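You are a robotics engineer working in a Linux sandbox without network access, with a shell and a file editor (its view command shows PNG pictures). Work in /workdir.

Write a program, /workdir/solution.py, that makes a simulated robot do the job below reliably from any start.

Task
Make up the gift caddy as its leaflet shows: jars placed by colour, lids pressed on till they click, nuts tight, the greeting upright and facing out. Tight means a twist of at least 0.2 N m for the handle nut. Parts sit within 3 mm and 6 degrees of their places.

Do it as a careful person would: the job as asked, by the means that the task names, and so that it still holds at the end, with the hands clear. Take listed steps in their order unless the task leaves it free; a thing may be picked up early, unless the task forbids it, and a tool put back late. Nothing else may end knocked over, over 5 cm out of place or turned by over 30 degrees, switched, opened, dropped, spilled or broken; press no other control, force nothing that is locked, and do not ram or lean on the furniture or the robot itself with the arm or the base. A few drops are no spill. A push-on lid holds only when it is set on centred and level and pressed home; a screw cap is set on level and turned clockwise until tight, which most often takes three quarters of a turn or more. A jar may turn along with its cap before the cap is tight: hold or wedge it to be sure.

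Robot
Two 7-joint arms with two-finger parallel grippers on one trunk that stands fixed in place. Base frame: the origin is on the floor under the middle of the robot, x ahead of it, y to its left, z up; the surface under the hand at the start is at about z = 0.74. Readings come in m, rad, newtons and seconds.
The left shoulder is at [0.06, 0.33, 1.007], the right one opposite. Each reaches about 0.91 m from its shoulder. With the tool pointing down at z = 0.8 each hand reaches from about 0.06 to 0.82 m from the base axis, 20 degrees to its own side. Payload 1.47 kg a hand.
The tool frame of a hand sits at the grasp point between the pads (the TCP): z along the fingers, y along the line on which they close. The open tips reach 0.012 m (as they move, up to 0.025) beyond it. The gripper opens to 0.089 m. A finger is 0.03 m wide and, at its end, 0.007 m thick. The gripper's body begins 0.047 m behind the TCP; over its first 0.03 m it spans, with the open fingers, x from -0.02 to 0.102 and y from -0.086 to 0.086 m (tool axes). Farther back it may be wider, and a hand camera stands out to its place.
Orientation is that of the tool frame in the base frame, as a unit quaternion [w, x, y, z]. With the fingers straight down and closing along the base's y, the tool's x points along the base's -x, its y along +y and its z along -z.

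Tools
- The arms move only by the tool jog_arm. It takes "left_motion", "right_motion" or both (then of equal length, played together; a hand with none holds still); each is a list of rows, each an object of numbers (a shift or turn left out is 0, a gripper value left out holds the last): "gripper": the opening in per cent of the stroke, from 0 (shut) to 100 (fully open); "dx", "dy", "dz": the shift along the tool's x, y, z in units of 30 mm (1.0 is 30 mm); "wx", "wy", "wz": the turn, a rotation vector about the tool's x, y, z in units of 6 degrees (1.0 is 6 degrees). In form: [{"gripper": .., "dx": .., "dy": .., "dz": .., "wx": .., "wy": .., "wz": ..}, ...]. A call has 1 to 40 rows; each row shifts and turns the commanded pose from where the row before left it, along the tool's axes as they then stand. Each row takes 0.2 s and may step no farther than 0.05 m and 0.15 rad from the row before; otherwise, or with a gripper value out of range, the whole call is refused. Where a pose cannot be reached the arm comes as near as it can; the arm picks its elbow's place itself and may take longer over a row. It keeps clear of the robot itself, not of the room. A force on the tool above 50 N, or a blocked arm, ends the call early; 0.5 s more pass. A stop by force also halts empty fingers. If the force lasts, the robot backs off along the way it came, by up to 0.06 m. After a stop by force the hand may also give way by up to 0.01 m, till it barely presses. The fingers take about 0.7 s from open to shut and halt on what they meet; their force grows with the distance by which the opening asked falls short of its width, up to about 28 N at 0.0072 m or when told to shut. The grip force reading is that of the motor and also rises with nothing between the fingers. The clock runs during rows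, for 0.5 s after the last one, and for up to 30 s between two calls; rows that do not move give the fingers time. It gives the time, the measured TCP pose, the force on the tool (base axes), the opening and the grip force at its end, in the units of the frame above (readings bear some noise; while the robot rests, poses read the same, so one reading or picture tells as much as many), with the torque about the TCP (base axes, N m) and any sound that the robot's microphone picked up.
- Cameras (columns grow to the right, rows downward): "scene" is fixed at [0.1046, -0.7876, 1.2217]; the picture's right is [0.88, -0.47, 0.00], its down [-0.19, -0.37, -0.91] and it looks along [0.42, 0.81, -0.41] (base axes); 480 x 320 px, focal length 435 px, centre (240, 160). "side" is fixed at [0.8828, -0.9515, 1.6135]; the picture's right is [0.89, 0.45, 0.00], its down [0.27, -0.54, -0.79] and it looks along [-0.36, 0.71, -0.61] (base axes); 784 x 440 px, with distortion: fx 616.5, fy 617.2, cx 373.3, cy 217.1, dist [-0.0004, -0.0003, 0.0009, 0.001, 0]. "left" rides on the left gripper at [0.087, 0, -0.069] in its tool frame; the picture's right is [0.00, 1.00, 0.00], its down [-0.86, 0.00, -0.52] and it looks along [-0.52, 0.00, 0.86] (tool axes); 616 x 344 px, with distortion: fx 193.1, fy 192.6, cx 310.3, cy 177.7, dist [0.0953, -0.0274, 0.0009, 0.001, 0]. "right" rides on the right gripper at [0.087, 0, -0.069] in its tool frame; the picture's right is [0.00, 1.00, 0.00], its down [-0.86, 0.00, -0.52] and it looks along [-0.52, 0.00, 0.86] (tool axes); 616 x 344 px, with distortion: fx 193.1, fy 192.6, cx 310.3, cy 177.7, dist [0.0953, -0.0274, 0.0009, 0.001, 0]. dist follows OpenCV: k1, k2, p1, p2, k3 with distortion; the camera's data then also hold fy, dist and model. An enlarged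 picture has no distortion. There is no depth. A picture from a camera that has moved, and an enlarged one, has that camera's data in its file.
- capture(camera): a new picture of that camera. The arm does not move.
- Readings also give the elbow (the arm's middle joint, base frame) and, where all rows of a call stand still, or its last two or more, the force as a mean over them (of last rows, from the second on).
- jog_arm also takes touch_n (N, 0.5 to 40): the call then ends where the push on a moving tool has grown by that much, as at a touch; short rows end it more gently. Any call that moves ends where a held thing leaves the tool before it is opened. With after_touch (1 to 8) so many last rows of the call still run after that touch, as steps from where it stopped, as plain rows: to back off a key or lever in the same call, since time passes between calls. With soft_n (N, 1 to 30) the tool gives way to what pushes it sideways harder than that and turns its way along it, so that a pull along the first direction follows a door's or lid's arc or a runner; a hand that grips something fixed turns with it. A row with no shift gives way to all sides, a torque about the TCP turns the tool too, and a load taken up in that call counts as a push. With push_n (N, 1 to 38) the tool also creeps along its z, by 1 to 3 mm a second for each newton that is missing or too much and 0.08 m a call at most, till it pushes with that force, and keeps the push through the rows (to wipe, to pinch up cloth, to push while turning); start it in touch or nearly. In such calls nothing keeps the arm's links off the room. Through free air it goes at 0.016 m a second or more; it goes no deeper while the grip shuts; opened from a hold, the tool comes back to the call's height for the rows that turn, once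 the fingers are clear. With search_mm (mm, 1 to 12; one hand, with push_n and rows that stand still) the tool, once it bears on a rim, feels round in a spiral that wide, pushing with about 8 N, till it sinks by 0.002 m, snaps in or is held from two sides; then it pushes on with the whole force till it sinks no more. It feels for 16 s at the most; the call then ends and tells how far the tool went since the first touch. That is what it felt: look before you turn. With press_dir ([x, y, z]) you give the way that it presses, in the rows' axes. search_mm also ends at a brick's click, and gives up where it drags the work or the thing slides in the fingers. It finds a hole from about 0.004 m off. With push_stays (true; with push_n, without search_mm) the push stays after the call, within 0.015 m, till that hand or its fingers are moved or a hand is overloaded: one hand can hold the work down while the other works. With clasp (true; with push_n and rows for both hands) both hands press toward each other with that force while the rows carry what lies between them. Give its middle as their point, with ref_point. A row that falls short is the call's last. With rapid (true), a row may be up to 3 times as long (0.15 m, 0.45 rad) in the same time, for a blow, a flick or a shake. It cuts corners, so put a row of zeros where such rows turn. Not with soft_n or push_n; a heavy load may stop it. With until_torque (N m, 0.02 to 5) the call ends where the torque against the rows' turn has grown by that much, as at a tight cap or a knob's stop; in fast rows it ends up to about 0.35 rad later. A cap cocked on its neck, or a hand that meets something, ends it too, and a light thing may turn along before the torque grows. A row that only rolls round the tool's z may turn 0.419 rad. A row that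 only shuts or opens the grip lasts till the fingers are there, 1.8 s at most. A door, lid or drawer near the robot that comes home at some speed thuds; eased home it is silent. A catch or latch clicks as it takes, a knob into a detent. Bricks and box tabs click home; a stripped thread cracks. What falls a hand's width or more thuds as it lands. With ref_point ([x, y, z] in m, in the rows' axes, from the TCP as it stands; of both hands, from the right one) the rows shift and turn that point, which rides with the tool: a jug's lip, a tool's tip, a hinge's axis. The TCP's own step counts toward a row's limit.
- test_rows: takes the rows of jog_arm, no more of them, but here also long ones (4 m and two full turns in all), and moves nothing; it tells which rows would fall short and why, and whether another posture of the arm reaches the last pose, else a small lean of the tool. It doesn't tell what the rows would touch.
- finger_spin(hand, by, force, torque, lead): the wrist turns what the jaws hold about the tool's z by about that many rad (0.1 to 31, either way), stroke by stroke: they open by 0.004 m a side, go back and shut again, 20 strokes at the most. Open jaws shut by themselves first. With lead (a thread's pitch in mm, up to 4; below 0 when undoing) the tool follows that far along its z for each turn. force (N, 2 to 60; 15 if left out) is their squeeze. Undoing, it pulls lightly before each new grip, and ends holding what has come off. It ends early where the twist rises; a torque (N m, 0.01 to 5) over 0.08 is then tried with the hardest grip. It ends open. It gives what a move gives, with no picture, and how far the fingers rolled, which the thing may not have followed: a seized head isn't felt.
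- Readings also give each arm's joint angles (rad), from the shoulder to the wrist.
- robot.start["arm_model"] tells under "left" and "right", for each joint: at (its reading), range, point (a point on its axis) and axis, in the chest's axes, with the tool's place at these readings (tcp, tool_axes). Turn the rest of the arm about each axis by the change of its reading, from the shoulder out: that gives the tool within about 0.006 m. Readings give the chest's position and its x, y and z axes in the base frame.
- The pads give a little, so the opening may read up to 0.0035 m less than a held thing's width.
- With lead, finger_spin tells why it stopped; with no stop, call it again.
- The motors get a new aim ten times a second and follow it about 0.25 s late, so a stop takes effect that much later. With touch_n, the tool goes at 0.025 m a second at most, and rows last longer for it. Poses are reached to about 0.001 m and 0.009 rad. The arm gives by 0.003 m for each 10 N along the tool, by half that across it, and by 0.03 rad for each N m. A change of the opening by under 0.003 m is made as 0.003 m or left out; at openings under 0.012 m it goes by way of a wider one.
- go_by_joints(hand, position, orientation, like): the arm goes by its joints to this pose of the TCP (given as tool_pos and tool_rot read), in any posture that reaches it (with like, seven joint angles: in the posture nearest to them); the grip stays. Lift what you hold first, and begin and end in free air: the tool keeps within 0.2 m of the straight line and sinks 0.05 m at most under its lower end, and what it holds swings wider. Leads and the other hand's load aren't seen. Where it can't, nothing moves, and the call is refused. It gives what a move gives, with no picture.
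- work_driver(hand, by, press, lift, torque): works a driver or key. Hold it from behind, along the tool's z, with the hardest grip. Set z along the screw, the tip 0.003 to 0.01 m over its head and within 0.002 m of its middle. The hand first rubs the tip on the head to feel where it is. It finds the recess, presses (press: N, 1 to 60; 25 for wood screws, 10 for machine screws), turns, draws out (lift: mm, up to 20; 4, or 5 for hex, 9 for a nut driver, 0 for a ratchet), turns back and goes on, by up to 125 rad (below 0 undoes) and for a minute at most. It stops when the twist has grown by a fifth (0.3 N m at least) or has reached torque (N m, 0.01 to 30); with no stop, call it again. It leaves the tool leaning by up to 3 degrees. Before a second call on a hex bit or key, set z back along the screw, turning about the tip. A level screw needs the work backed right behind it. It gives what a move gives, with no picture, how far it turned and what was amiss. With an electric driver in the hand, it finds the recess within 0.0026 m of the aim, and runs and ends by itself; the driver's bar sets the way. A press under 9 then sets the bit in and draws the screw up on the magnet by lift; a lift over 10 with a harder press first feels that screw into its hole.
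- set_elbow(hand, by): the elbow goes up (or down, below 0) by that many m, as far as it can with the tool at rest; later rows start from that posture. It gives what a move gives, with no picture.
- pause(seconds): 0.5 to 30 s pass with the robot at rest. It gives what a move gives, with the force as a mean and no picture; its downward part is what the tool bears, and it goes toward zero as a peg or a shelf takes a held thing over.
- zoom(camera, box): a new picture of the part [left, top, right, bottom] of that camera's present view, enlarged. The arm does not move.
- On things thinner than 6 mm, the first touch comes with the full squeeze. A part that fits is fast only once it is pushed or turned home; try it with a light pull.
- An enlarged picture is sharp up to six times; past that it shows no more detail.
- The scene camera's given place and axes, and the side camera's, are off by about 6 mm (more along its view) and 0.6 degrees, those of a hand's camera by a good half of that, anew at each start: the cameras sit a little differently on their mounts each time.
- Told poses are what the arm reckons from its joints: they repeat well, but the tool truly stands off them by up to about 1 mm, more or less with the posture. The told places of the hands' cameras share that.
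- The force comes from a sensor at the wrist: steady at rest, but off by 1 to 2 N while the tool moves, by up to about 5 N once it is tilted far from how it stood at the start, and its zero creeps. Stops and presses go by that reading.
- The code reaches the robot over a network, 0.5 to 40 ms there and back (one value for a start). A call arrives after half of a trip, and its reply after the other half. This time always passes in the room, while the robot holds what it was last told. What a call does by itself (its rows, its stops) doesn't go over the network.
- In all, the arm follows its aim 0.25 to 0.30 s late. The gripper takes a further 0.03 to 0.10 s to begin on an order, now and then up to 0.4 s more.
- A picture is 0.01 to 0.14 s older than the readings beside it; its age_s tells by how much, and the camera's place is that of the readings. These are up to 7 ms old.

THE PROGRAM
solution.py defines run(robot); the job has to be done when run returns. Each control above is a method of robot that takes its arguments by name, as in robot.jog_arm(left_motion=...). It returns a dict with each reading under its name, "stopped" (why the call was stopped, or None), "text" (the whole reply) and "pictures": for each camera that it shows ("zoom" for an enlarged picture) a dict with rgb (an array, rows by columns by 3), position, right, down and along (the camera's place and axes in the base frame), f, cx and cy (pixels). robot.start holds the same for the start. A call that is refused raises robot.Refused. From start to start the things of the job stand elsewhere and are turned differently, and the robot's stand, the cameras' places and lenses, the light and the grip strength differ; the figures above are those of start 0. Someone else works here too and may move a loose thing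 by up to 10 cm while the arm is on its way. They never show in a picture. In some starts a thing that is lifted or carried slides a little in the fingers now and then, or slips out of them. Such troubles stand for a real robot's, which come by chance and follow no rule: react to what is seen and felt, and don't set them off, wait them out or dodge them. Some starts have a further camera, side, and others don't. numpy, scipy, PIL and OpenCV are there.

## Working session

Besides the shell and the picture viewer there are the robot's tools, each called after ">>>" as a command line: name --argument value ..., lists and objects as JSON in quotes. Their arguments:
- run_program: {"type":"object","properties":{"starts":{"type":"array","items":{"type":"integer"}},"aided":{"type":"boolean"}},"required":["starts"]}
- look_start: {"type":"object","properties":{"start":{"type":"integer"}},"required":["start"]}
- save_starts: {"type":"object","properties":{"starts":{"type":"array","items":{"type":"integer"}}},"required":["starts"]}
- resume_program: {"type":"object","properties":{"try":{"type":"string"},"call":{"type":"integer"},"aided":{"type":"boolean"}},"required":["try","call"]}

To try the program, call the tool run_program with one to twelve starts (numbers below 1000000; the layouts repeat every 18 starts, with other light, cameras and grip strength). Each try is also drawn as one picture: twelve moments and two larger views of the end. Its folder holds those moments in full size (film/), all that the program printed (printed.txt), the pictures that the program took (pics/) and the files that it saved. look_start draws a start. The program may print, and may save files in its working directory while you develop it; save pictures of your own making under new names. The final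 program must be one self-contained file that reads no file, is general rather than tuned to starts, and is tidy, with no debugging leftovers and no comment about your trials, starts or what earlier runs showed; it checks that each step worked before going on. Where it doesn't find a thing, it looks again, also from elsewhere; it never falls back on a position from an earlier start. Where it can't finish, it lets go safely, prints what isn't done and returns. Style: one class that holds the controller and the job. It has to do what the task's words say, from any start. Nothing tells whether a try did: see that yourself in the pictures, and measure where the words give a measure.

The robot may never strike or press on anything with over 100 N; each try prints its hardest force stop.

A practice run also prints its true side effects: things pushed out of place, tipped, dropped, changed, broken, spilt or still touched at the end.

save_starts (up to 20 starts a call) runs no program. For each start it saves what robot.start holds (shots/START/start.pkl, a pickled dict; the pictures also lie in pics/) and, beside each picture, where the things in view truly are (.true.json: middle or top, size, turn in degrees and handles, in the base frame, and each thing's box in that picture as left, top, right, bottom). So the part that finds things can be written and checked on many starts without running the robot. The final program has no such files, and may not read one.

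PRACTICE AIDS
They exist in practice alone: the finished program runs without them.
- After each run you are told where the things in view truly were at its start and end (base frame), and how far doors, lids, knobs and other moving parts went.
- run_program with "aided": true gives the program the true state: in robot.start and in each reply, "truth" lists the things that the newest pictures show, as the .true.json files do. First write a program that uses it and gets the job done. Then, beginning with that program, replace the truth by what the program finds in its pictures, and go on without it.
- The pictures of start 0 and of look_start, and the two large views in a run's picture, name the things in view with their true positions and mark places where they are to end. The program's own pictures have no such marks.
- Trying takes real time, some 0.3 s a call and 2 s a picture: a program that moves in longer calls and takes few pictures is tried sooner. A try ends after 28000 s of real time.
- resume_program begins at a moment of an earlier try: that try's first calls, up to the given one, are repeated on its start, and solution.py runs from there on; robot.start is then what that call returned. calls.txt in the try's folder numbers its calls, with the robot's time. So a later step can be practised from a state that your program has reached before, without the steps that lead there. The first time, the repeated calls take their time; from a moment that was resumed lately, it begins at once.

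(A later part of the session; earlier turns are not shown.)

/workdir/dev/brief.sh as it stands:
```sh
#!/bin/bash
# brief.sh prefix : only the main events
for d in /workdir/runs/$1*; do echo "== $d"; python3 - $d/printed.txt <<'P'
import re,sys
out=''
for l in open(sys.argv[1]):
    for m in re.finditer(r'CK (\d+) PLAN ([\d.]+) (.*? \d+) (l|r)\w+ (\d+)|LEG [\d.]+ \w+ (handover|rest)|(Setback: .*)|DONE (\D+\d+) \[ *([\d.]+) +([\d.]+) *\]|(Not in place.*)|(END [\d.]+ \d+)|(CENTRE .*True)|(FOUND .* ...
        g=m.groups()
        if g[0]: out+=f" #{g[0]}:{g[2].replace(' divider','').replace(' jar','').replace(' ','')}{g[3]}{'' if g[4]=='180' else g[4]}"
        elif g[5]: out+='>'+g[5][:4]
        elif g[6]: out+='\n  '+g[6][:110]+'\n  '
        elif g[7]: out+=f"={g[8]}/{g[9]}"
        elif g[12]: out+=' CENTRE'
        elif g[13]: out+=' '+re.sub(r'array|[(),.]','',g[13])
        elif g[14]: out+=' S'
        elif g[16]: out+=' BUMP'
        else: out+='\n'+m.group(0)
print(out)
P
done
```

>>> run_program --starts '[108,109,110,111,112,115,116,117,118,121,124,125]'

```text
start 108: the program ran to its end; ended at 2258 s after 1148 calls; force stops 0; side effects: none; picture: runs/037_start108/film.png
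truly, at the start (base frame, m): gift caddy middle [0.52, 0.02, 0.825], turned -90.0 degrees; long divider middle [0.62, -0.24, 0.77], turned -90.0 degrees; short divider middle [0.555, -0.22, 0.77], turned -90.0 degrees; short divider middle [0.49, -0.22, 0.77], turned -90.0 degrees; plain roll jar middle [0.538, 0.269, 0.782], turned -90.0 degrees; plain roll jar middle [0.733, 0.359, 0.765], turned -95.0 degrees; seaweed roll jar middle [0.623, 0.183, 0.782], turned -90.0 degrees; seaweed roll jar middle [0.538, 0.355, 0.782], turned -90.0 degrees; chilli roll jar middle [0.542, 0.195, 0.782], turned 23.0 degrees; chilli roll jar middle [0.64, 0.278, 0.782], turned -62.0 degrees; carrying bar middle [0.375, 0.02, 0.758], turned -90.0 degrees; greeting plaque middle [0.415, -0.18, 0.774], turned -90.0 degrees; handle nut middle [0.345, -0.208, 0.759], turned 56.0 degrees; handle nut middle [0.338, -0.298, 0.759], turned -81.0 degrees; jar lid middle [0.368, 0.269, 0.759], turned -90.0 degrees; jar lid middle [0.453, 0.355, 0.759], turned -90.0 degrees
truly, at the end (base frame, m): gift caddy middle [0.521, 0.02, 0.825], turned -90.0 degrees; long divider middle [0.526, 0.019, 0.778], turned -90.0 degrees; short divider middle [0.526, 0.053, 0.778], turned 180.0 degrees; short divider middle [0.525, -0.015, 0.778], turned 180.0 degrees; plain roll jar middle [0.491, 0.088, 0.79], turned -38.0 degrees; plain roll jar middle [0.561, 0.088, 0.79], turned -135.0 degrees; seaweed roll jar middle [0.491, 0.02, 0.79], turned -137.0 degrees; seaweed roll jar middle [0.561, 0.02, 0.79], turned -147.0 degrees; chilli roll jar middle [0.492, -0.049, 0.79], turned -55.0 degrees; chilli roll jar middle [0.56, -0.049, 0.79], turned -33.0 degrees; carrying bar middle [0.526,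 0.019, 0.883], turned -90.0 degrees; greeting plaque middle [0.45, 0.02, 0.782], turned -90.0 degrees; handle nut middle [0.526, 0.127, 0.896], turned 122.0 degrees; handle nut middle [0.525, -0.088, 0.896], turned 10.0 degrees; jar lid middle [0.561, 0.02, 0.817], turned -40.0 degrees; jar lid middle [0.492, -0.049, 0.817], turned -140.0 degrees

start 109: the program ran to its end; ended at 2598 s after 1388 calls; force stops 0; side effects: none; picture: runs/037_start109/film.png
truly, at the start (base frame, m): gift caddy middle [0.67, 0.17, 0.825], turned -90.0 degrees; long divider middle [0.77, -0.09, 0.77], turned -90.0 degrees; short divider middle [0.705, -0.07, 0.77], turned -90.0 degrees; short divider middle [0.64, -0.07, 0.77], turned -90.0 degrees; plain roll jar middle [0.688, 0.419, 0.782], turned -90.0 degrees; plain roll jar middle [0.769, 0.548, 0.782], turned 31.0 degrees; seaweed roll jar middle [0.773, 0.333, 0.782], turned -90.0 degrees; seaweed roll jar middle [0.688, 0.505, 0.782], turned -90.0 degrees; chilli roll jar middle [0.688, 0.333, 0.782], turned -90.0 degrees; chilli roll jar middle [0.773, 0.419, 0.782], turned -90.0 degrees; carrying bar middle [0.525, 0.17, 0.758], turned -90.0 degrees; greeting plaque middle [0.565, -0.03, 0.774], turned -90.0 degrees; handle nut middle [0.57, -0.134, 0.759], turned 165.0 degrees; handle nut middle [0.517, -0.164, 0.759], turned -29.0 degrees; jar lid middle [0.518, 0.419, 0.759], turned -90.0 degrees; jar lid middle [0.59, 0.525, 0.759], turned 158.0 degrees
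truly, at the end (base frame, m): gift caddy middle [0.671, 0.17, 0.825], turned -90.0 degrees; long divider middle [0.676, 0.17, 0.778], turned 90.0 degrees; short divider middle [0.676, 0.204, 0.778], turned 180.0 degrees; short divider middle [0.676, 0.136, 0.778], turned 180.0 degrees; plain roll jar middle [0.642, 0.238, 0.79], turned -59.0 degrees; plain roll jar middle [0.71, 0.238, 0.79], turned 138.0 degrees; seaweed roll jar middle [0.643, 0.17, 0.79], turned -159.0 degrees; seaweed roll jar middle [0.71, 0.169, 0.79], turned -138.0 degrees; chilli roll jar middle [0.643, 0.103, 0.79], turned -48.0 degrees; chilli roll jar middle [0.71, 0.102, 0.79], turned 143.0 degrees; carrying bar middle [0.525, 0.17, 0.758], turned -90.0 degrees; greeting plaque middle [0.565, -0.03, 0.774], turned -90.0 degrees; handle nut middle [0.57, -0.134, 0.759], turned 165.0 degrees; handle nut middle [0.517, -0.164, 0.759], turned -29.0 degrees; jar lid middle [0.71, 0.169, 0.817], turned -60.0 degrees; jar lid middle [0.643, 0.103, 0.817], turned 88.0 degrees

start 110: the program ran to its end; ended at 2715 s after 1439 calls; force stops 0; side effects: none; picture: runs/037_start110/film.png
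truly, at the start (base frame, m): gift caddy middle [0.52, 0.12, 0.825], turned -90.0 degrees; long divider middle [0.62, -0.14, 0.77], turned -90.0 degrees; short divider middle [0.555, -0.12, 0.77], turned -90.0 degrees; short divider middle [0.49, -0.12, 0.77], turned -90.0 degrees; plain roll jar middle [0.541, 0.352, 0.782], turned -78.0 degrees; plain roll jar middle [0.605, 0.565, 0.765], turned 174.0 degrees; seaweed roll jar middle [0.623, 0.283, 0.782], turned -90.0 degrees; seaweed roll jar middle [0.538, 0.435, 0.782], turned 22.0 degrees; chilli roll jar middle [0.538, 0.283, 0.782], turned -90.0 degrees; chilli roll jar middle [0.623, 0.369, 0.782], turned -90.0 degrees; carrying bar middle [0.34, 0.103, 0.758], turned 80.0 degrees; greeting plaque middle [0.415, -0.08, 0.774], turned -90.0 degrees; handle nut middle [0.359, -0.094, 0.759], turned 5.0 degrees; handle nut middle [0.314, -0.177, 0.75], turned 28.0 degrees; jar lid middle [0.368, 0.369, 0.759], turned -90.0 degrees; jar lid middle [0.454, 0.497, 0.759], turned -126.0 degrees
truly, at the end (base frame, m): gift caddy middle [0.521, 0.12, 0.825], turned -90.0 degrees; long divider middle [0.525, 0.12, 0.778], turned -90.0 degrees; short divider middle [0.526, 0.154, 0.778], turned 180.0 degrees; short divider middle [0.525, 0.086, 0.778], turned 180.0 degrees; plain roll jar middle [0.492, 0.188, 0.79], turned -39.0 degrees; plain roll jar middle [0.561, 0.187, 0.79], turned -178.0 degrees; seaweed roll jar middle [0.492, 0.12, 0.79], turned -118.0 degrees; seaweed roll jar middle [0.56, 0.119, 0.79], turned -25.0 degrees; chilli roll jar middle [0.491, 0.051, 0.79], turned -50.0 degrees; chilli roll jar middle [0.56, 0.051, 0.79], turned -77.0 degrees; carrying bar middle [0.34, 0.103, 0.758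], turned 80.0 degrees; greeting plaque middle [0.415, -0.08, 0.774], turned -90.0 degrees; handle nut middle [0.359, -0.094, 0.759], turned 5.0 degrees; handle nut middle [0.314, -0.177, 0.75], turned 27.0 degrees; jar lid middle [0.56, 0.119, 0.817], turned -61.0 degrees; jar lid middle [0.491, 0.051, 0.817], turned 164.0 degrees

start 111: the program ran to its end; ended at 1971 s after 1012 calls; force stops 0; side effects: none; picture: runs/037_start111/film.png
truly, at the start (base frame, m): gift caddy middle [0.57, 0.12, 0.825], turned -90.0 degrees; long divider middle [0.67, -0.14, 0.77], turned -90.0 degrees; short divider middle [0.605, -0.12, 0.77], turned -90.0 degrees; short divider middle [0.54, -0.12, 0.77], turned -90.0 degrees; plain roll jar middle [0.588, 0.369, 0.782], turned -90.0 degrees; plain roll jar middle [0.684, 0.489, 0.782], turned 13.0 degrees; seaweed roll jar middle [0.673, 0.283, 0.782], turned -90.0 degrees; seaweed roll jar middle [0.588, 0.455, 0.782], turned -90.0 degrees; chilli roll jar middle [0.588, 0.283, 0.782], turned -90.0 degrees; chilli roll jar middle [0.712, 0.405, 0.782], turned 26.0 degrees; carrying bar middle [0.425, 0.12, 0.758], turned -90.0 degrees; greeting plaque middle [0.465, -0.08, 0.774], turned -90.0 degrees; handle nut middle [0.387, -0.118, 0.759], turned 131.0 degrees; handle nut middle [0.392, -0.184, 0.759], turned -124.0 degrees; jar lid middle [0.372, 0.362, 0.758], turned -15.0 degrees; jar lid middle [0.503, 0.455, 0.759], turned -90.0 degrees
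truly, at the end (base frame, m): gift caddy middle [0.571, 0.121, 0.825], turned -90.0 degrees; long divider middle [0.576, 0.121, 0.778], turned -90.0 degrees; short divider middle [0.575, 0.087, 0.778], turned 0.0 degrees; short divider middle [0.576, 0.155, 0.778], turned 180.0 degrees; plain roll jar middle [0.542, 0.188, 0.79], turned -58.0 degrees; plain roll jar middle [0.61, 0.188, 0.79], turned -52.0 degrees; seaweed roll jar middle [0.541, 0.12, 0.79], turned -175.0 degrees; seaweed roll jar middle [0.611, 0.119, 0.79], turned -153.0 degrees; chilli roll jar middle [0.54, 0.052, 0.79], turned -74.0 degrees; chilli roll jar middle [0.61, 0.053, 0.79], turned 41.0 degrees; carrying bar middle [0.576, 0.121, 0.883], turned -90.0 degrees; greeting plaque middle [0.5, 0.121, 0.782], turned -90.0 degrees; handle nut middle [0.575, 0.013, 0.896], turned -175.0 degrees; handle nut middle [0.576, 0.228, 0.896], turned -142.0 degrees; jar lid middle [0.61, 0.053, 0.817], turned 27.0 degrees; jar lid middle [0.611, 0.119, 0.817], turned -60.0 degrees

start 112: the program ran to its end; ended at 434 s after 209 calls; force stops 0; side effects: none; picture: runs/037_start112/film.png
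truly, at the start (base frame, m): gift caddy middle [0.52, 0.02, 0.825], turned -90.0 degrees; long divider middle [0.62, -0.24, 0.77], turned -90.0 degrees; short divider middle [0.555, -0.22, 0.77], turned -90.0 degrees; short divider middle [0.49, -0.22, 0.77], turned -90.0 degrees; plain roll jar middle [0.538, 0.269, 0.782], turned -90.0 degrees; plain roll jar middle [0.623, 0.355, 0.782], turned -90.0 degrees; seaweed roll jar middle [0.623, 0.183, 0.782], turned -90.0 degrees; seaweed roll jar middle [0.553, 0.345, 0.782], turned -173.0 degrees; chilli roll jar middle [0.538, 0.183, 0.782], turned -90.0 degrees; chilli roll jar middle [0.623, 0.269, 0.782], turned -90.0 degrees; carrying bar middle [0.313, -0.034, 0.752], turned -90.0 degrees; greeting plaque middle [0.415, -0.18, 0.774], turned -90.0 degrees; handle nut middle [0.368, -0.255, 0.759], turned 111.0 degrees; handle nut middle [0.345, -0.32, 0.759], turned 125.0 degrees; jar lid middle [0.368, 0.269, 0.759], turned -90.0 degrees; jar lid middle [0.453, 0.355, 0.759], turned -90.0 degrees
truly, at the end (base frame, m): gift caddy middle [0.52, 0.02, 0.825], turned -90.0 degrees; long divider middle [0.62, -0.24, 0.77], turned -90.0 degrees; short divider middle [0.539, -0.22, 0.76], turned -90.0 degrees; short divider middle [0.525, 0.054, 0.778], turned -180.0 degrees; plain roll jar middle [0.538, 0.269, 0.782], turned -90.0 degrees; plain roll jar middle [0.623, 0.355, 0.782], turned -90.0 degrees; seaweed roll jar middle [0.623, 0.183, 0.782], turned -90.0 degrees; seaweed roll jar middle [0.553, 0.345, 0.782], turned -173.0 degrees; chilli roll jar middle [0.538, 0.183, 0.782], turned -90.0 degrees; chilli roll jar middle [0.623, 0.269, 0.782], turned -90.0 degrees; carrying bar middle [0.313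, -0.034, 0.752], turned -90.0 degrees; greeting plaque middle [0.415, -0.18, 0.774], turned -90.0 degrees; handle nut middle [0.368, -0.255, 0.759], turned 111.0 degrees; handle nut middle [0.345, -0.32, 0.759], turned 125.0 degrees; jar lid middle [0.368, 0.269, 0.759], turned -90.0 degrees; jar lid middle [0.453, 0.355, 0.759], turned -90.0 degrees

start 115: the program ran to its end; ended at 2159 s after 1061 calls; force stops 0; side effects: none; picture: runs/037_start115/film.png
truly, at the start (base frame, m): gift caddy middle [0.57, 0.02, 0.825], turned -90.0 degrees; long divider middle [0.67, -0.24, 0.77], turned -90.0 degrees; short divider middle [0.605, -0.22, 0.77], turned -90.0 degrees; short divider middle [0.54, -0.22, 0.77], turned -90.0 degrees; plain roll jar middle [0.588, 0.269, 0.782], turned -90.0 degrees; plain roll jar middle [0.695, 0.464, 0.765], turned -177.0 degrees; seaweed roll jar middle [0.673, 0.183, 0.782], turned -90.0 degrees; seaweed roll jar middle [0.604, 0.36, 0.782], turned 24.0 degrees; chilli roll jar middle [0.58, 0.193, 0.782], turned -141.0 degrees; chilli roll jar middle [0.673, 0.269, 0.782], turned -90.0 degrees; carrying bar middle [0.385, 0.0, 0.758], turned -84.0 degrees; greeting plaque middle [0.465, -0.18, 0.774], turned -90.0 degrees; handle nut middle [0.483, -0.271, 0.759], turned -93.0 degrees; handle nut middle [0.379, -0.314, 0.759], turned 175.0 degrees; jar lid middle [0.418, 0.269, 0.759], turned -90.0 degrees; jar lid middle [0.503, 0.355, 0.759], turned -90.0 degrees
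truly, at the end (base frame, m): gift caddy middle [0.571, 0.02, 0.825], turned -90.0 degrees; long divider middle [0.575, 0.021, 0.778], turned -90.0 degrees; short divider middle [0.576, 0.055, 0.778], turned 180.0 degrees; short divider middle [0.575, -0.013, 0.778], turned 180.0 degrees; plain roll jar middle [0.541, 0.088, 0.79], turned 176.0 degrees; plain roll jar middle [0.61, 0.089, 0.79], turned -64.0 degrees; seaweed roll jar middle [0.541, 0.019, 0.79], turned -117.0 degrees; seaweed roll jar middle [0.61, 0.02, 0.79], turned -12.0 degrees; chilli roll jar middle [0.539, -0.049, 0.79], turned -116.0 degrees; chilli roll jar middle [0.609, -0.048, 0.79], turned -60.0 degrees; carrying bar middle [0.575, 0.021, 0.883], turned -90.0 degrees; greeting plaque middle [0.5, 0.02, 0.782], turned -90.0 degrees; handle nut middle [0.576, 0.128, 0.896], turned -12.0 degrees; handle nut middle [0.575, -0.087, 0.896], turned -102.0 degrees; jar lid middle [0.61, 0.02, 0.817], turned -130.0 degrees; jar lid middle [0.539, -0.049, 0.817], turned -140.0 degrees

start 116: the program ran to its end; ended at 1649 s after 853 calls; force stops 0; side effects: none; picture: runs/037_start116/film.png
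truly, at the start (base frame, m): gift caddy middle [0.57, 0.02, 0.825], turned -90.0 degrees; long divider middle [0.67, -0.24, 0.77], turned -90.0 degrees; short divider middle [0.605, -0.22, 0.77], turned -90.0 degrees; short divider middle [0.54, -0.22, 0.77], turned -90.0 degrees; plain roll jar middle [0.588, 0.269, 0.782], turned -90.0 degrees; plain roll jar middle [0.675, 0.397, 0.782], turned 113.0 degrees; seaweed roll jar middle [0.673, 0.183, 0.782], turned -90.0 degrees; seaweed roll jar middle [0.588, 0.355, 0.782], turned -90.0 degrees; chilli roll jar middle [0.588, 0.183, 0.782], turned -90.0 degrees; chilli roll jar middle [0.673, 0.269, 0.782], turned -90.0 degrees; carrying bar middle [0.425, 0.02, 0.758], turned -90.0 degrees; greeting plaque middle [0.465, -0.18, 0.774], turned -90.0 degrees; handle nut middle [0.418, -0.261, 0.759], turned 95.0 degrees; handle nut middle [0.388, -0.371, 0.75], turned -16.0 degrees; jar lid middle [0.405, 0.252, 0.759], turned 5.0 degrees; jar lid middle [0.522, 0.407, 0.757], turned 93.0 degrees
truly, at the end (base frame, m): gift caddy middle [0.571, 0.02, 0.825], turned -90.0 degrees; long divider middle [0.576, 0.02, 0.778], turned -90.0 degrees; short divider middle [0.576, 0.054, 0.778], turned 180.0 degrees; short divider middle [0.576, -0.014, 0.778], turned 180.0 degrees; plain roll jar middle [0.542, 0.088, 0.79], turned -44.0 degrees; plain roll jar middle [0.61, 0.088, 0.79], turned 42.0 degrees; seaweed roll jar middle [0.541, 0.02, 0.79], turned -122.0 degrees; seaweed roll jar middle [0.609, 0.019, 0.79], turned -136.0 degrees; chilli roll jar middle [0.54, -0.049, 0.79], turned -51.0 degrees; chilli roll jar middle [0.609, -0.049, 0.79], turned -66.0 degrees; carrying bar middle [0.576, 0.021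, 0.883], turned -90.0 degrees; greeting plaque middle [0.5, 0.021, 0.782], turned -90.0 degrees; handle nut middle [0.576, 0.127, 0.896], turned 166.0 degrees; handle nut middle [0.576, -0.088, 0.896], turned 154.0 degrees; jar lid middle [0.609, 0.019, 0.817], turned 54.0 degrees; jar lid middle [0.54, -0.049, 0.817], turned -45.0 degrees

start 117: the program ran to its end; ended at 1936 s after 987 calls; force stops 0; side effects: none; picture: runs/037_start117/film.png
truly, at the start (base frame, m): gift caddy middle [0.52, 0.07, 0.825], turned -90.0 degrees; long divider middle [0.62, -0.19, 0.77], turned -90.0 degrees; short divider middle [0.555, -0.17, 0.77], turned -90.0 degrees; short divider middle [0.49, -0.17, 0.77], turned -90.0 degrees; plain roll jar middle [0.538, 0.319, 0.782], turned -90.0 degrees; plain roll jar middle [0.728, 0.43, 0.765], turned 87.0 degrees; seaweed roll jar middle [0.623, 0.233, 0.782], turned -90.0 degrees; seaweed roll jar middle [0.562, 0.407, 0.782], turned 170.0 degrees; chilli roll jar middle [0.538, 0.233, 0.782], turned -90.0 degrees; chilli roll jar middle [0.723, 0.352, 0.765], turned 90.0 degrees; carrying bar middle [0.375, 0.07, 0.758], turned -90.0 degrees; greeting plaque middle [0.415, -0.13, 0.774], turned -90.0 degrees; handle nut middle [0.341, -0.217, 0.759], turned 133.0 degrees; handle nut middle [0.408, -0.32, 0.75], turned 19.0 degrees; jar lid middle [0.357, 0.378, 0.759], turned 101.0 degrees; jar lid middle [0.479, 0.44, 0.759], turned 35.0 degrees
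truly, at the end (base frame, m): gift caddy middle [0.522, 0.07, 0.825], turned -90.0 degrees; long divider middle [0.527, 0.07, 0.778], turned -90.0 degrees; short divider middle [0.527, 0.104, 0.778], turned 180.0 degrees; short divider middle [0.527, 0.036, 0.778], turned 180.0 degrees; plain roll jar middle [0.493, 0.137, 0.79], turned -46.0 degrees; plain roll jar middle [0.561, 0.138, 0.79], turned 131.0 degrees; seaweed roll jar middle [0.492, 0.07, 0.79], turned -106.0 degrees; seaweed roll jar middle [0.561, 0.07, 0.79], turned 138.0 degrees; chilli roll jar middle [0.492, 0.001, 0.79], turned -48.0 degrees; chilli roll jar middle [0.56, 0.002, 0.79], turned -20.0 degrees; carrying bar middle [0.527, 0.069, 0.883], turned -91.0 degrees; greeting plaque middle [0.451, 0.071, 0.782], turned -91.0 degrees; handle nut middle [0.527, 0.177, 0.896], turned -165.0 degrees; handle nut middle [0.526, -0.038, 0.896], turned -165.0 degrees; jar lid middle [0.561, 0.07, 0.817], turned 131.0 degrees; jar lid middle [0.492, 0.001, 0.817], turned -25.0 degrees

start 118: the program ran to its end; ended at 1596 s after 816 calls; force stops 0; side effects: none; picture: runs/037_start118/film.png
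truly, at the start (base frame, m): gift caddy middle [0.57, 0.02, 0.825], turned -90.0 degrees; long divider middle [0.67, -0.24, 0.77], turned -90.0 degrees; short divider middle [0.605, -0.22, 0.77], turned -90.0 degrees; short divider middle [0.54, -0.22, 0.77], turned -90.0 degrees; plain roll jar middle [0.588, 0.269, 0.782], turned -90.0 degrees; plain roll jar middle [0.673, 0.355, 0.782], turned -90.0 degrees; seaweed roll jar middle [0.673, 0.183, 0.782], turned -90.0 degrees; seaweed roll jar middle [0.6, 0.357, 0.782], turned 109.0 degrees; chilli roll jar middle [0.588, 0.183, 0.782], turned -90.0 degrees; chilli roll jar middle [0.662, 0.26, 0.782], turned 119.0 degrees; carrying bar middle [0.43, 0.004, 0.758], turned 108.0 degrees; greeting plaque middle [0.465, -0.18, 0.774], turned -90.0 degrees; handle nut middle [0.403, -0.212, 0.759], turned -36.0 degrees; handle nut middle [0.487, -0.264, 0.759], turned -143.0 degrees; jar lid middle [0.401, 0.257, 0.759], turned -179.0 degrees; jar lid middle [0.514, 0.406, 0.757], turned -172.0 degrees
truly, at the end (base frame, m): gift caddy middle [0.571, 0.02, 0.825], turned -91.0 degrees; long divider middle [0.576, 0.02, 0.778], turned -91.0 degrees; short divider middle [0.577, 0.054, 0.778], turned 179.0 degrees; short divider middle [0.576, -0.014, 0.778], turned 179.0 degrees; plain roll jar middle [0.541, 0.089, 0.79], turned 172.0 degrees; plain roll jar middle [0.611, 0.087, 0.79], turned -139.0 degrees; seaweed roll jar middle [0.542, 0.019, 0.79], turned -162.0 degrees; seaweed roll jar middle [0.611, 0.02, 0.79], turned 57.0 degrees; chilli roll jar middle [0.541, -0.047, 0.79], turned -68.0 degrees; chilli roll jar middle [0.61, -0.049, 0.79], turned 149.0 degrees; carrying bar middle [0.576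, 0.02, 0.883], turned 89.0 degrees; greeting plaque middle [0.5, 0.021, 0.782], turned -91.0 degrees; handle nut middle [0.577, 0.127, 0.896], turned 27.0 degrees; handle nut middle [0.575, -0.088, 0.896], turned -61.0 degrees; jar lid middle [0.611, 0.02, 0.817], turned 141.0 degrees; jar lid middle [0.541, -0.047, 0.817], turned 49.0 degrees

start 121: the program ran to its end; ended at 2298 s after 1119 calls; force stops 0; side effects: none; picture: runs/037_start121/film.png
truly, at the start (base frame, m): gift caddy middle [0.62, 0.02, 0.825], turned -90.0 degrees; long divider middle [0.72, -0.24, 0.77], turned -90.0 degrees; short divider middle [0.655, -0.22, 0.77], turned -90.0 degrees; short divider middle [0.59, -0.22, 0.77], turned -90.0 degrees; plain roll jar middle [0.638, 0.269, 0.782], turned -90.0 degrees; plain roll jar middle [0.761, 0.465, 0.766], turned -5.0 degrees; seaweed roll jar middle [0.723, 0.183, 0.782], turned -90.0 degrees; seaweed roll jar middle [0.638, 0.355, 0.782], turned -90.0 degrees; chilli roll jar middle [0.638, 0.183, 0.782], turned -90.0 degrees; chilli roll jar middle [0.761, 0.316, 0.782], turned -1.0 degrees; carrying bar middle [0.508, 0.009, 0.758], turned -91.0 degrees; greeting plaque middle [0.515, -0.18, 0.774], turned -90.0 degrees; handle nut middle [0.522, -0.271, 0.759], turned 81.0 degrees; handle nut middle [0.526, -0.332, 0.759], turned -123.0 degrees; jar lid middle [0.468, 0.269, 0.759], turned -90.0 degrees; jar lid middle [0.553, 0.355, 0.759], turned -90.0 degrees
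truly, at the end (base frame, m): gift caddy middle [0.623, 0.02, 0.825], turned -90.0 degrees; long divider middle [0.627, 0.019, 0.778], turned -90.0 degrees; short divider middle [0.628, 0.053, 0.778], turned 180.0 degrees; short divider middle [0.628, -0.015, 0.778], turned 180.0 degrees; plain roll jar middle [0.593, 0.085, 0.79], turned 177.0 degrees; plain roll jar middle [0.662, 0.087, 0.79], turned -56.0 degrees; seaweed roll jar middle [0.592, 0.019, 0.79], turned -173.0 degrees; seaweed roll jar middle [0.661, 0.02, 0.79], turned -119.0 degrees; chilli roll jar middle [0.594, -0.049, 0.79], turned -67.0 degrees; chilli roll jar middle [0.661, -0.049, 0.79], turned 17.0 degrees; carrying bar middle [0.628, 0.019, 0.883], turned -90.0 degrees; greeting plaque middle [0.552, 0.02, 0.782], turned -91.0 degrees; handle nut middle [0.627, -0.088, 0.896], turned 173.0 degrees; handle nut middle [0.628, 0.127, 0.896], turned -148.0 degrees; jar lid middle [0.661, 0.02, 0.817], turned -40.0 degrees; jar lid middle [0.594, -0.049, 0.817], turned -140.0 degrees

start 124: the program ran to its end; ended at 1814 s after 937 calls; force stops 0; side effects: none; picture: runs/037_start124/film.png
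truly, at the start (base frame, m): gift caddy middle [0.528, 0.01, 0.825], turned -104.0 degrees; long divider middle [0.612, -0.237, 0.77], turned -90.0 degrees; short divider middle [0.547, -0.217, 0.77], turned -90.0 degrees; short divider middle [0.482, -0.217, 0.77], turned -90.0 degrees; plain roll jar middle [0.529, 0.272, 0.782], turned -90.0 degrees; plain roll jar middle [0.713, 0.388, 0.765], turned 95.0 degrees; seaweed roll jar middle [0.614, 0.186, 0.782], turned -90.0 degrees; seaweed roll jar middle [0.563, 0.378, 0.782], turned 2.0 degrees; chilli roll jar middle [0.529, 0.186, 0.782], turned -90.0 degrees; chilli roll jar middle [0.603, 0.255, 0.782], turned 8.0 degrees; carrying bar middle [0.366, 0.022, 0.758], turned -90.0 degrees; greeting plaque middle [0.407, -0.177, 0.774], turned -90.0 degrees; handle nut middle [0.346, -0.217, 0.759], turned -77.0 degrees; handle nut middle [0.352, -0.334, 0.759], turned -41.0 degrees; jar lid middle [0.359, 0.271, 0.759], turned -90.0 degrees; jar lid middle [0.448, 0.373, 0.759], turned -153.0 degrees
truly, at the end (base frame, m): gift caddy middle [0.529, 0.013, 0.825], turned -105.0 degrees; long divider middle [0.533, 0.012, 0.778], turned -105.0 degrees; short divider middle [0.542, 0.044, 0.778], turned 165.0 degrees; short divider middle [0.524, -0.021, 0.778], turned 165.0 degrees; plain roll jar middle [0.519, 0.086, 0.79], turned -60.0 degrees; plain roll jar middle [0.586, 0.068, 0.79], turned 35.0 degrees; seaweed roll jar middle [0.5, 0.02, 0.79], turned -77.0 degrees; seaweed roll jar middle [0.566, 0.003, 0.79], turned -59.0 degrees; chilli roll jar middle [0.483, -0.045, 0.79], turned -119.0 degrees; chilli roll jar middle [0.551, -0.063, 0.79], turned 23.0 degrees; carrying bar middle [0.533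, 0.012, 0.883], turned -105.0 degrees; greeting plaque middle [0.46, 0.032, 0.782], turned -106.0 degrees; handle nut middle [0.561, 0.115, 0.896], turned -37.0 degrees; handle nut middle [0.505, -0.092, 0.896], turned 25.0 degrees; jar lid middle [0.566, 0.003, 0.817], turned -55.0 degrees; jar lid middle [0.483, -0.045, 0.817], turned 133.0 degrees

start 125: the program ran to its end; ended at 1964 s after 1026 calls; force stops 0; side effects: none; picture: runs/037_start125/film.png
truly, at the start (base frame, m): gift caddy middle [0.648, 0.107, 0.825], turned 1.0 degrees; long divider middle [0.77, -0.14, 0.77], turned -90.0 degrees; short divider middle [0.705, -0.12, 0.77], turned -90.0 degrees; short divider middle [0.64, -0.12, 0.77], turned -90.0 degrees; plain roll jar middle [0.688, 0.369, 0.782], turned -90.0 degrees; plain roll jar middle [0.785, 0.475, 0.782], turned -60.0 degrees; seaweed roll jar middle [0.759, 0.298, 0.782], turned -8.0 degrees; seaweed roll jar middle [0.688, 0.455, 0.782], turned -90.0 degrees; chilli roll jar middle [0.688, 0.283, 0.782], turned -90.0 degrees; chilli roll jar middle [0.804, 0.383, 0.782], turned -104.0 degrees; carrying bar middle [0.47, 0.01, 0.756], turned 95.0 degrees; greeting plaque middle [0.565, -0.08, 0.774], turned -90.0 degrees; handle nut middle [0.506, -0.147, 0.759], turned -72.0 degrees; handle nut middle [0.507, -0.27, 0.75], turned 160.0 degrees; jar lid middle [0.518, 0.369, 0.759], turned -90.0 degrees; jar lid middle [0.575, 0.468, 0.759], turned 175.0 degrees
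truly, at the end (base frame, m): gift caddy middle [0.624, 0.114, 0.825], turned 19.0 degrees; long divider middle [0.623, 0.118, 0.778], turned -161.0 degrees; short divider middle [0.654, 0.129, 0.778], turned -71.0 degrees; short divider middle [0.59, 0.107, 0.778], turned -71.0 degrees; plain roll jar middle [0.571, 0.064, 0.79], turned -87.0 degrees; plain roll jar middle [0.548, 0.128, 0.79], turned 125.0 degrees; seaweed roll jar middle [0.635, 0.085, 0.79], turned -7.0 degrees; seaweed roll jar middle [0.613, 0.15, 0.79], turned -117.0 degrees; chilli roll jar middle [0.699, 0.108, 0.79], turned -62.0 degrees; chilli roll jar middle [0.677, 0.172, 0.79], turned -153.0 degrees; carrying bar middle [0.622, 0.118, 0.883], turned -161.0 degrees; greeting plaque middle [0.647, 0.046, 0.782], turned 19.0 degrees; handle nut middle [0.521, 0.083, 0.896], turned -81.0 degrees; handle nut middle [0.725, 0.152, 0.896], turned 86.0 degrees; jar lid middle [0.613, 0.15, 0.817], turned -112.0 degrees; jar lid middle [0.699, 0.108, 0.817], turned -147.0 degrees
```

```bash
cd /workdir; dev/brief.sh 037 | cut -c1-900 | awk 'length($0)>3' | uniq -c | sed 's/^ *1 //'
```

```text
== /workdir/runs/037_start108
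 #70:short1r=0.7/0.6 #95:short0r=0.5/1. #117:long2r167
  Setback: the long divider slipped out
   FOUND long divider 2 [ 620 -241  772] 0 S #171:long2r=0.7/1.2 S S #222:orange8l=1./0.3 #243:green5l=1.2/2.1 #264:yellow3l
  Setback: the caddy is not where it was
  =0.6/0.8 #320:orange7l=1./0.5 #341:green6l=1.5/2.2 #362:yellow4l75>hand=1.4/1.1 #420:lid10l
  Setback: the lid slipped out
   FOUND lid 10 [456 182 759] 0 S #471:lid10l
  Setback: the caddy is not where it was
  =0.7/1.2 #551:lid14l=0.3/0.7 #578:lid9l=0.7/0.1 #607:lid12l=1.6/0.5 #635:lid11l=0.7/1.6 #669:lid13l=1.2/1.5 CENTRE CENTRE CENTRE
  Setback: the caddy is not where it was
   BUMP BUMP=1.6/0.1 S S #877:nut17r BUMP=0.5/0.3 #958:nut16r170>rest S #985:nut16r BUMP=0.2/0.2 S #1087:plaque18r S=1.4/1.
Not in place: nothing
END 2258.0 2601
== /workdir/runs/037_start109
 #70:short1r144=0.6/0.1 #101:short0r155=0.6/0.1 #125:long2r144>hand=0.7/0.9 S #179:orange7l=1./0.9 #202:green6l170=1.1/0.6 #224:yellow3l=0.2/1. #245:orange8l170=0.6/0.8 #275:green5l=0.3/1.2 #298:yellow4l170=0.3/0.1 S S #355:lid9l=0.7/0.3 #387:lid10l=0.8/1.4 #414:lid11l=1.5/0.8 #443:lid13l=1.3/0.3 #472:lid12l=1./0.7 #506:lid14l
  Setback: the lid is not where it was
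   #551:lid14l
  Setback: the lid is not where it was
   #592:lid14l
  Setback: the lid is not where it was
   #633:lid14l170
  Setback: the fingers missed the lid
   FOUND lid 14 [476 543 754] 19 S #686:lid14l
  Setback: the lid is not where it was
   #726:lid14l170
  Setback: the lid slipped out
   FOUND lid 14 [481 547 754] 19 S #779:lid14l
  Setback: the lid is not where it was
   #818:lid14l
  Setback: the lid slipped out
   FOUND lid 14 [491 550 755] 21 S #870:lid14l170
  Setback: the lid is not where it was
   #914:lid14l170
  Setback: the lid is not where it was
   #952:lid14l
  Setback: the lid is not where it was
   #993:lid14l
  Setback: the lid is not where it was
   #1034:lid14l170
  Setback: the lid is not where it was
   #1075:lid14l
  Setback: the lid is not where it was
   #1116:lid14l
  Setback: the lid is not where it was
   #1157:lid14l170
  Setback: the lid is not where it was
   FOUND lid 14 [491 550 754] 21 S #1209:lid14l
  Setback: the lid is not where it was
   #1253:lid14l170
  Setback: the lid is not where it was
   #1294:lid14l
  Setback: the lid is not where it was
   #1335:lid14l
  Setback: the lid is not where it was
   #1376:lid14l170
  Setback: the lid is not where it was
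Not in place: 1 x lid, 1 x bar, 2 x nut, 1 x plaque
END 2597.9 2316
== /workdir/runs/037_start110
 #73:short1r=1.3/0.3 #97:short0r=0.4/0.5 #123:long2r167=1./1.4 S #166:orange7l=0.4/0.3 #187:green5l=0.8/1.3 #208:yellow3l #229:yellow3r
  Setback: the yellow jar is not where it was
  =0.6/1.4 #261:orange8l=1.1/0.9 #281:green6l=0.9/1.9 #303:yellow4l135>rest S #331:yellow4l170=0.1/1.3 S S
  Setback: the lid is not where it was
   FOUND lid 14 [340 490 756] 23 S #419:lid9l=0.7/0.7 #447:lid10l=1.7/0.1 #475:lid11l=0.6/0.1 #504:lid12l BUMP=0.8/0.6 #532:lid13l=0.9/1.1 #560:lid14l
  Setback: the lid is not where it was
   FOUND lid 14 [340 490 756] 23 S #619:lid14l
  Setback: the lid is not where it was
   FOUND lid 14 [340 490 756] 23 S #674:lid14l170
  Setback: no free way for the left hand
   FOUND lid 14 [340 490 756] 23 S #723:lid14l
  Setback: the lid is not where it was
   FOUND lid 14 [340 490 756] 23 S #778:lid14l
  Setback: the lid is not where it was
   FOUND lid 14 [340 490 756] 23 S #833:lid14l170
  Setback: the lid is not where it was
   FOUND lid 14 [340 490 756] 23 S #889:lid14l170
  Setback: the lid is not where it was
      2   Setback: stopped in row 3 (left hand): the arm was blocked (forearm on something outside); the commanded pose 
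   FOUND lid 14 [340 490 756] 23 S #949:lid14l
  Setback: the lid is not where it was
   FOUND lid 14 [340 490 756] 23 S #1004:lid14l
  Setback: the lid is not where it was
   FOUND lid 14 [340 490 756] 23 S #1059:lid14l170
  Setback: no free way for the left hand
   FOUND lid 14 [340 490 756] 23 S #1108:lid14l170
  Setback: the lid is not where it was
   FOUND lid 14 [340 490 756] 23 S #1163:lid14l
  Setback: the lid is not where it was
   FOUND lid 14 [340 490 756] 23 S #1218:lid14l
  Setback: the lid is not where it was
   FOUND lid 14 [340 490 756] 23 S #1274:lid14l
  Setback: the lid is not where it was
   FOUND lid 14 [340 490 756] 23 S #1329:lid14l170
  Setback: no free way for the left hand
   FOUND lid 14 [340 490 756] 23 S #1378:lid14l170
  Setback: the lid is not where it was
   FOUND lid 14 [340 490 756] 23 S #1430:lid14l
  Setback: the lid is not where it was
Not in place: 1 x lid, 1 x bar, 2 x nut, 1 x plaque
END 2715.1 2444
== /workdir/runs/037_start111
 #65:short1r
  Setback: the short divider slipped out
   FOUND short divider 1 [545  37 784] 77 S #120:short0r=0.5/0.9 #148:short1l90>hand=0.8/0.6 #191:long2r167=1.4/0.6 S S #244:orange8l=0.6/0.6 #268:green6l=1.6/1.1 #292:yellow4l=0.7/0.3 #315:orange7l=0.1/1. #341:green5l=0.8/0.8 #363:yellow3l170=0.3/1.7 S S #412:lid9l BUMP=1.1/0.7 #439:lid11l=0.7/0.3 #473:lid10l=0.9/0.2 #501:lid12l=0.8/0.4 #529:lid13l=0.6/0.9 #558:lid14l160>rest S #584:lid14l=0.7/0.4 CENTRE BUMP BUMP BUMP=1.4/0.6 S S #729:nut17r BUMP=0.5/0.2 #814:nut16r>rest S #846:nut16l BUMP=1.3/0.8 S #952:plaque18r S=0.4/1.
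Not in place: nothing
END 1971.4 2186
== /workdir/runs/037_start112
 #68:short1r
  Setback: the short divider slipped out
   FOUND short divider 1 [ 539 -220  760] 112 S #121:short0r=0.3/0.4
      4   Setback: the short divider cannot be taken
Not in place: 1 x short divider, 1 x long divider, 2 x yellow jar, 2 x green jar, 2 x orange jar, 6 x lid, 1 x bar, 2 x nut, 1 x plaque
END 433.6 357
== /workdir/runs/037_start115
 #71:short1r=0.8/0.7 #100:short0r=0.6/0.7 #122:long2r167
  Setback: the long divider slipped out
   FOUND long divider 2 [ 670 -142  772] 0 S #178:long2r
  Setback: the long divider slipped out
   FOUND long divider 2 [ 670 -143  772] 0 S #230:long2r167=0.9/0.9 S #277:orange8l=0.7/0.6 #297:green6l=0.6/1.3 #318:yellow3l=1.1/1.9 #341:orange7l=0.6/1.4 #367:green5l=0.8/1.2 #388:yellow4l135>rest S #421:yellow4l170=1.1/2. S #464:lid9l=0.4/0.7 #491:lid14l=1./0.5 #519:lid10l=1.2/0.1 #546:lid11l=1.1/0.4 #576:lid12l=1.5/1.1 #605:lid13l=0.6/0.1 S CENTRE CENTRE CENTRE=0.7/0.5 S #757:nut17r BUMP=0.1/0.5 #841:nut16r BUMP=0.6/0.2 S #951:plaque18r
  Setback: the plaque slipped out
   FOUND plaque 18 [465 -57 774] 180 S #1007:plaque18l S=0.7/0.9
Not in place: nothing
END 2158.8 2461
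== /workdir/runs/037_start116
 #69:short0r=1.3/0.5 #93:short1r=1.1/0.8 #115:long2r167=0.8/1. S #158:orange7l=0.7/0.6 #179:green6l=0.7/1.6 #201:yellow3l=0.1/1. #222:orange8l=0.7/1.3 #248:green5l=0.4/0.9 #269:yellow4l170=1.3/2.1 S S #318:lid9l=0.6/0.1 #346:lid11l=0.9/0.3 #375:lid10l=1.5/0. #402:lid12l=1.2/0.4 #429:lid13l=1.1/1.1 #458:lid14l=1./0.3 CENTRE CENTRE CENTRE CENTRE=0.7/0.3 S #602:nut16r BUMP=0.6/0.1 #685:nut17r BUMP=0.2/0.4 S #792:plaque18r S=0.3/0.8
Not in place: nothing
END 1649.0 1896
== /workdir/runs/037_start117
 #71:short1r BUMP=0.6/0.5 #104:short0r=1.4/1. #125:long2r167=1.1/1.4 S S #180:orange7l=0.5/0.5 #208:green5l=0.6/1.6 #229:yellow3l=0.8/0. #255:green6l=1./1.9 #276:orange8l75>hand=0.7/0.9 #316:yellow4l75>hand=1.1/1.2 S S #391:lid9l=0.9/0.4 #424:lid13l=0.6/0.5 #456:lid10l=1.1/0.2 #485:lid12l=1.7/0. #513:lid11l=1.5/1.4 #542:lid14l=0.8/0.8 CENTRE CENTRE CENTRE BUMP BUMP BUMP=0.6/0.2 S S #737:nut16r BUMP=0.3/0.3 #822:nut17r BUMP=0.3/0.4 S #928:plaque18r S=1.5/0.4
Not in place: nothing
END 1935.8 2236
== /workdir/runs/037_start118
 #69:short1r=0.5/0.3 #94:short0r=1.5/0.6 #116:long2r167=0.4/0.3 #145:orange7l=0.8/1.2 #175:green6l=1./1.4 #201:yellow3l=1./0.7 #225:orange8l=0.8/1.5 #251:green5l=0.7/1.2 #272:yellow4l170=1.4/0.3 S #313:lid9l=1.1/0.4 #341:lid13l=1.3/1.8 #367:lid10l=0.4/0.1 #395:lid11l=1.1/0.2 #423:lid14l=0.5/0.3 #454:lid12l=0.9/0.2 CENTRE CENTRE=0.1/0.2 #558:nut17r BUMP=0.9/0.1 #652:nut16r BUMP=0.5/0. S #757:plaque18r S=0.5/0.7
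Not in place: nothing
END 1595.7 1923
== /workdir/runs/037_start121
 #70:short1r=0.9/0.3 #95:short0r=1.3/0.7 #122:long2r167=0.6/0.6 S S #175:orange8l=0.8/1.2 #198:green6l=0.8/1.6 #221:yellow3l=1.8/0.4 #247:orange7l=1.3/0.9 #270:green5l=0.4/0.9 #292:yellow4l90>rest S #324:yellow4l135>rest S #359:yellow4l170=0.7/1.6 S #405:lid9l=1.2/0.8 #433:lid10l=0.6/0. #461:lid11l=1.5/0.1 #489:lid12l=0.5/0.6 #517:lid13l=1.5/0.6 #551:lid14l170=0.4/0.7 CENTRE CENTRE CENTRE CENTRE CENTRE CENTRE CENTRE
  Setback: the fingers missed the bar
   FOUND bar 15 [498  98 758] 180 S=1./0.8 #831:nut16r BUMP=0.5/0.2 #920:nut17r>rest S #948:nut17l BUMP=1.4/0.4 S #1057:plaque18r S=0.4/0.7
Not in place: nothing
END 2298.4 2586
== /workdir/runs/037_start124
 #67:short1r=1.3/0.2 #92:short0r=0.9/0.2 #115:long2r167 BUMP BUMP BUMP BUMP BUMP BUMP BUMP=0.7/1.5 S S #225:orange7l=0.9/0.9 #252:green6l=0.8/1.3 #273:orange8l=0.8/1.1 #294:yellow3l=0.5/1.3 #315:green5l
  Setback: the green jar is not where it was
   FOUND green jar 5 [521 322 782] 0 S #353:green5l170=0.4/1. #375:yellow4l75>hand=1.5/0.4 #431:lid9l=1./0.5 #459:lid14l=1.3/0.8 #487:lid11l=1.1/0.1 #516:lid10l=0.1/0.1 #544:lid13l=0.8/0.5 #578:lid12l=1.1/0.2 CENTRE=0.5/0.6 S #692:nut17r BUMP=0.7/0.2 #773:nut16r BUMP=0.9/0.9 S #879:plaque18r S=1.1/1.
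Not in place: nothing
END 1813.7 2185
== /workdir/runs/037_start125
 #72:short0r=1./1.2 #97:short1r155=0.3/0.9 #118:long2r155>rest #136:long2r167=0.3/0.9 S S #192:orange7l=0.9/0.8 #218:green6l=0.6/0.5 #239:yellow3l=0.4/1.5 #262:orange8l170
  Setback: the orange jar is not where it was
   FOUND orange jar 8 [755 420 782] 0 S #302:orange8l=0.7/1.1 #330:green5l=0.7/0.9 #351:yellow4l170
  Setback: the yellow jar slipped out
   FOUND yellow jar 4 [683 315 782] 0 S #396:yellow4l=0.4/0.7 S S #446:lid12l=0.9/0.3 #480:lid9l BUMP=1./0.7 #513:lid11l=0.8/1.2 #542:lid10l=0.8/0.6 #569:lid13l=0.5/0.2 #602:lid14l=0.4/0.1 S=0.9/0.6 S #713:nut16r BUMP=0.4/0.6 #802:nut17r170>rest S
  Setback: the nut is not where it was
   FOUND nut 17 [563 269 759] 0 S #865:nut17l BUMP=0.7/0.3 S #977:plaque18l168 S=0.5/0.1
Not in place: nothing
END 1964.3 2293
```

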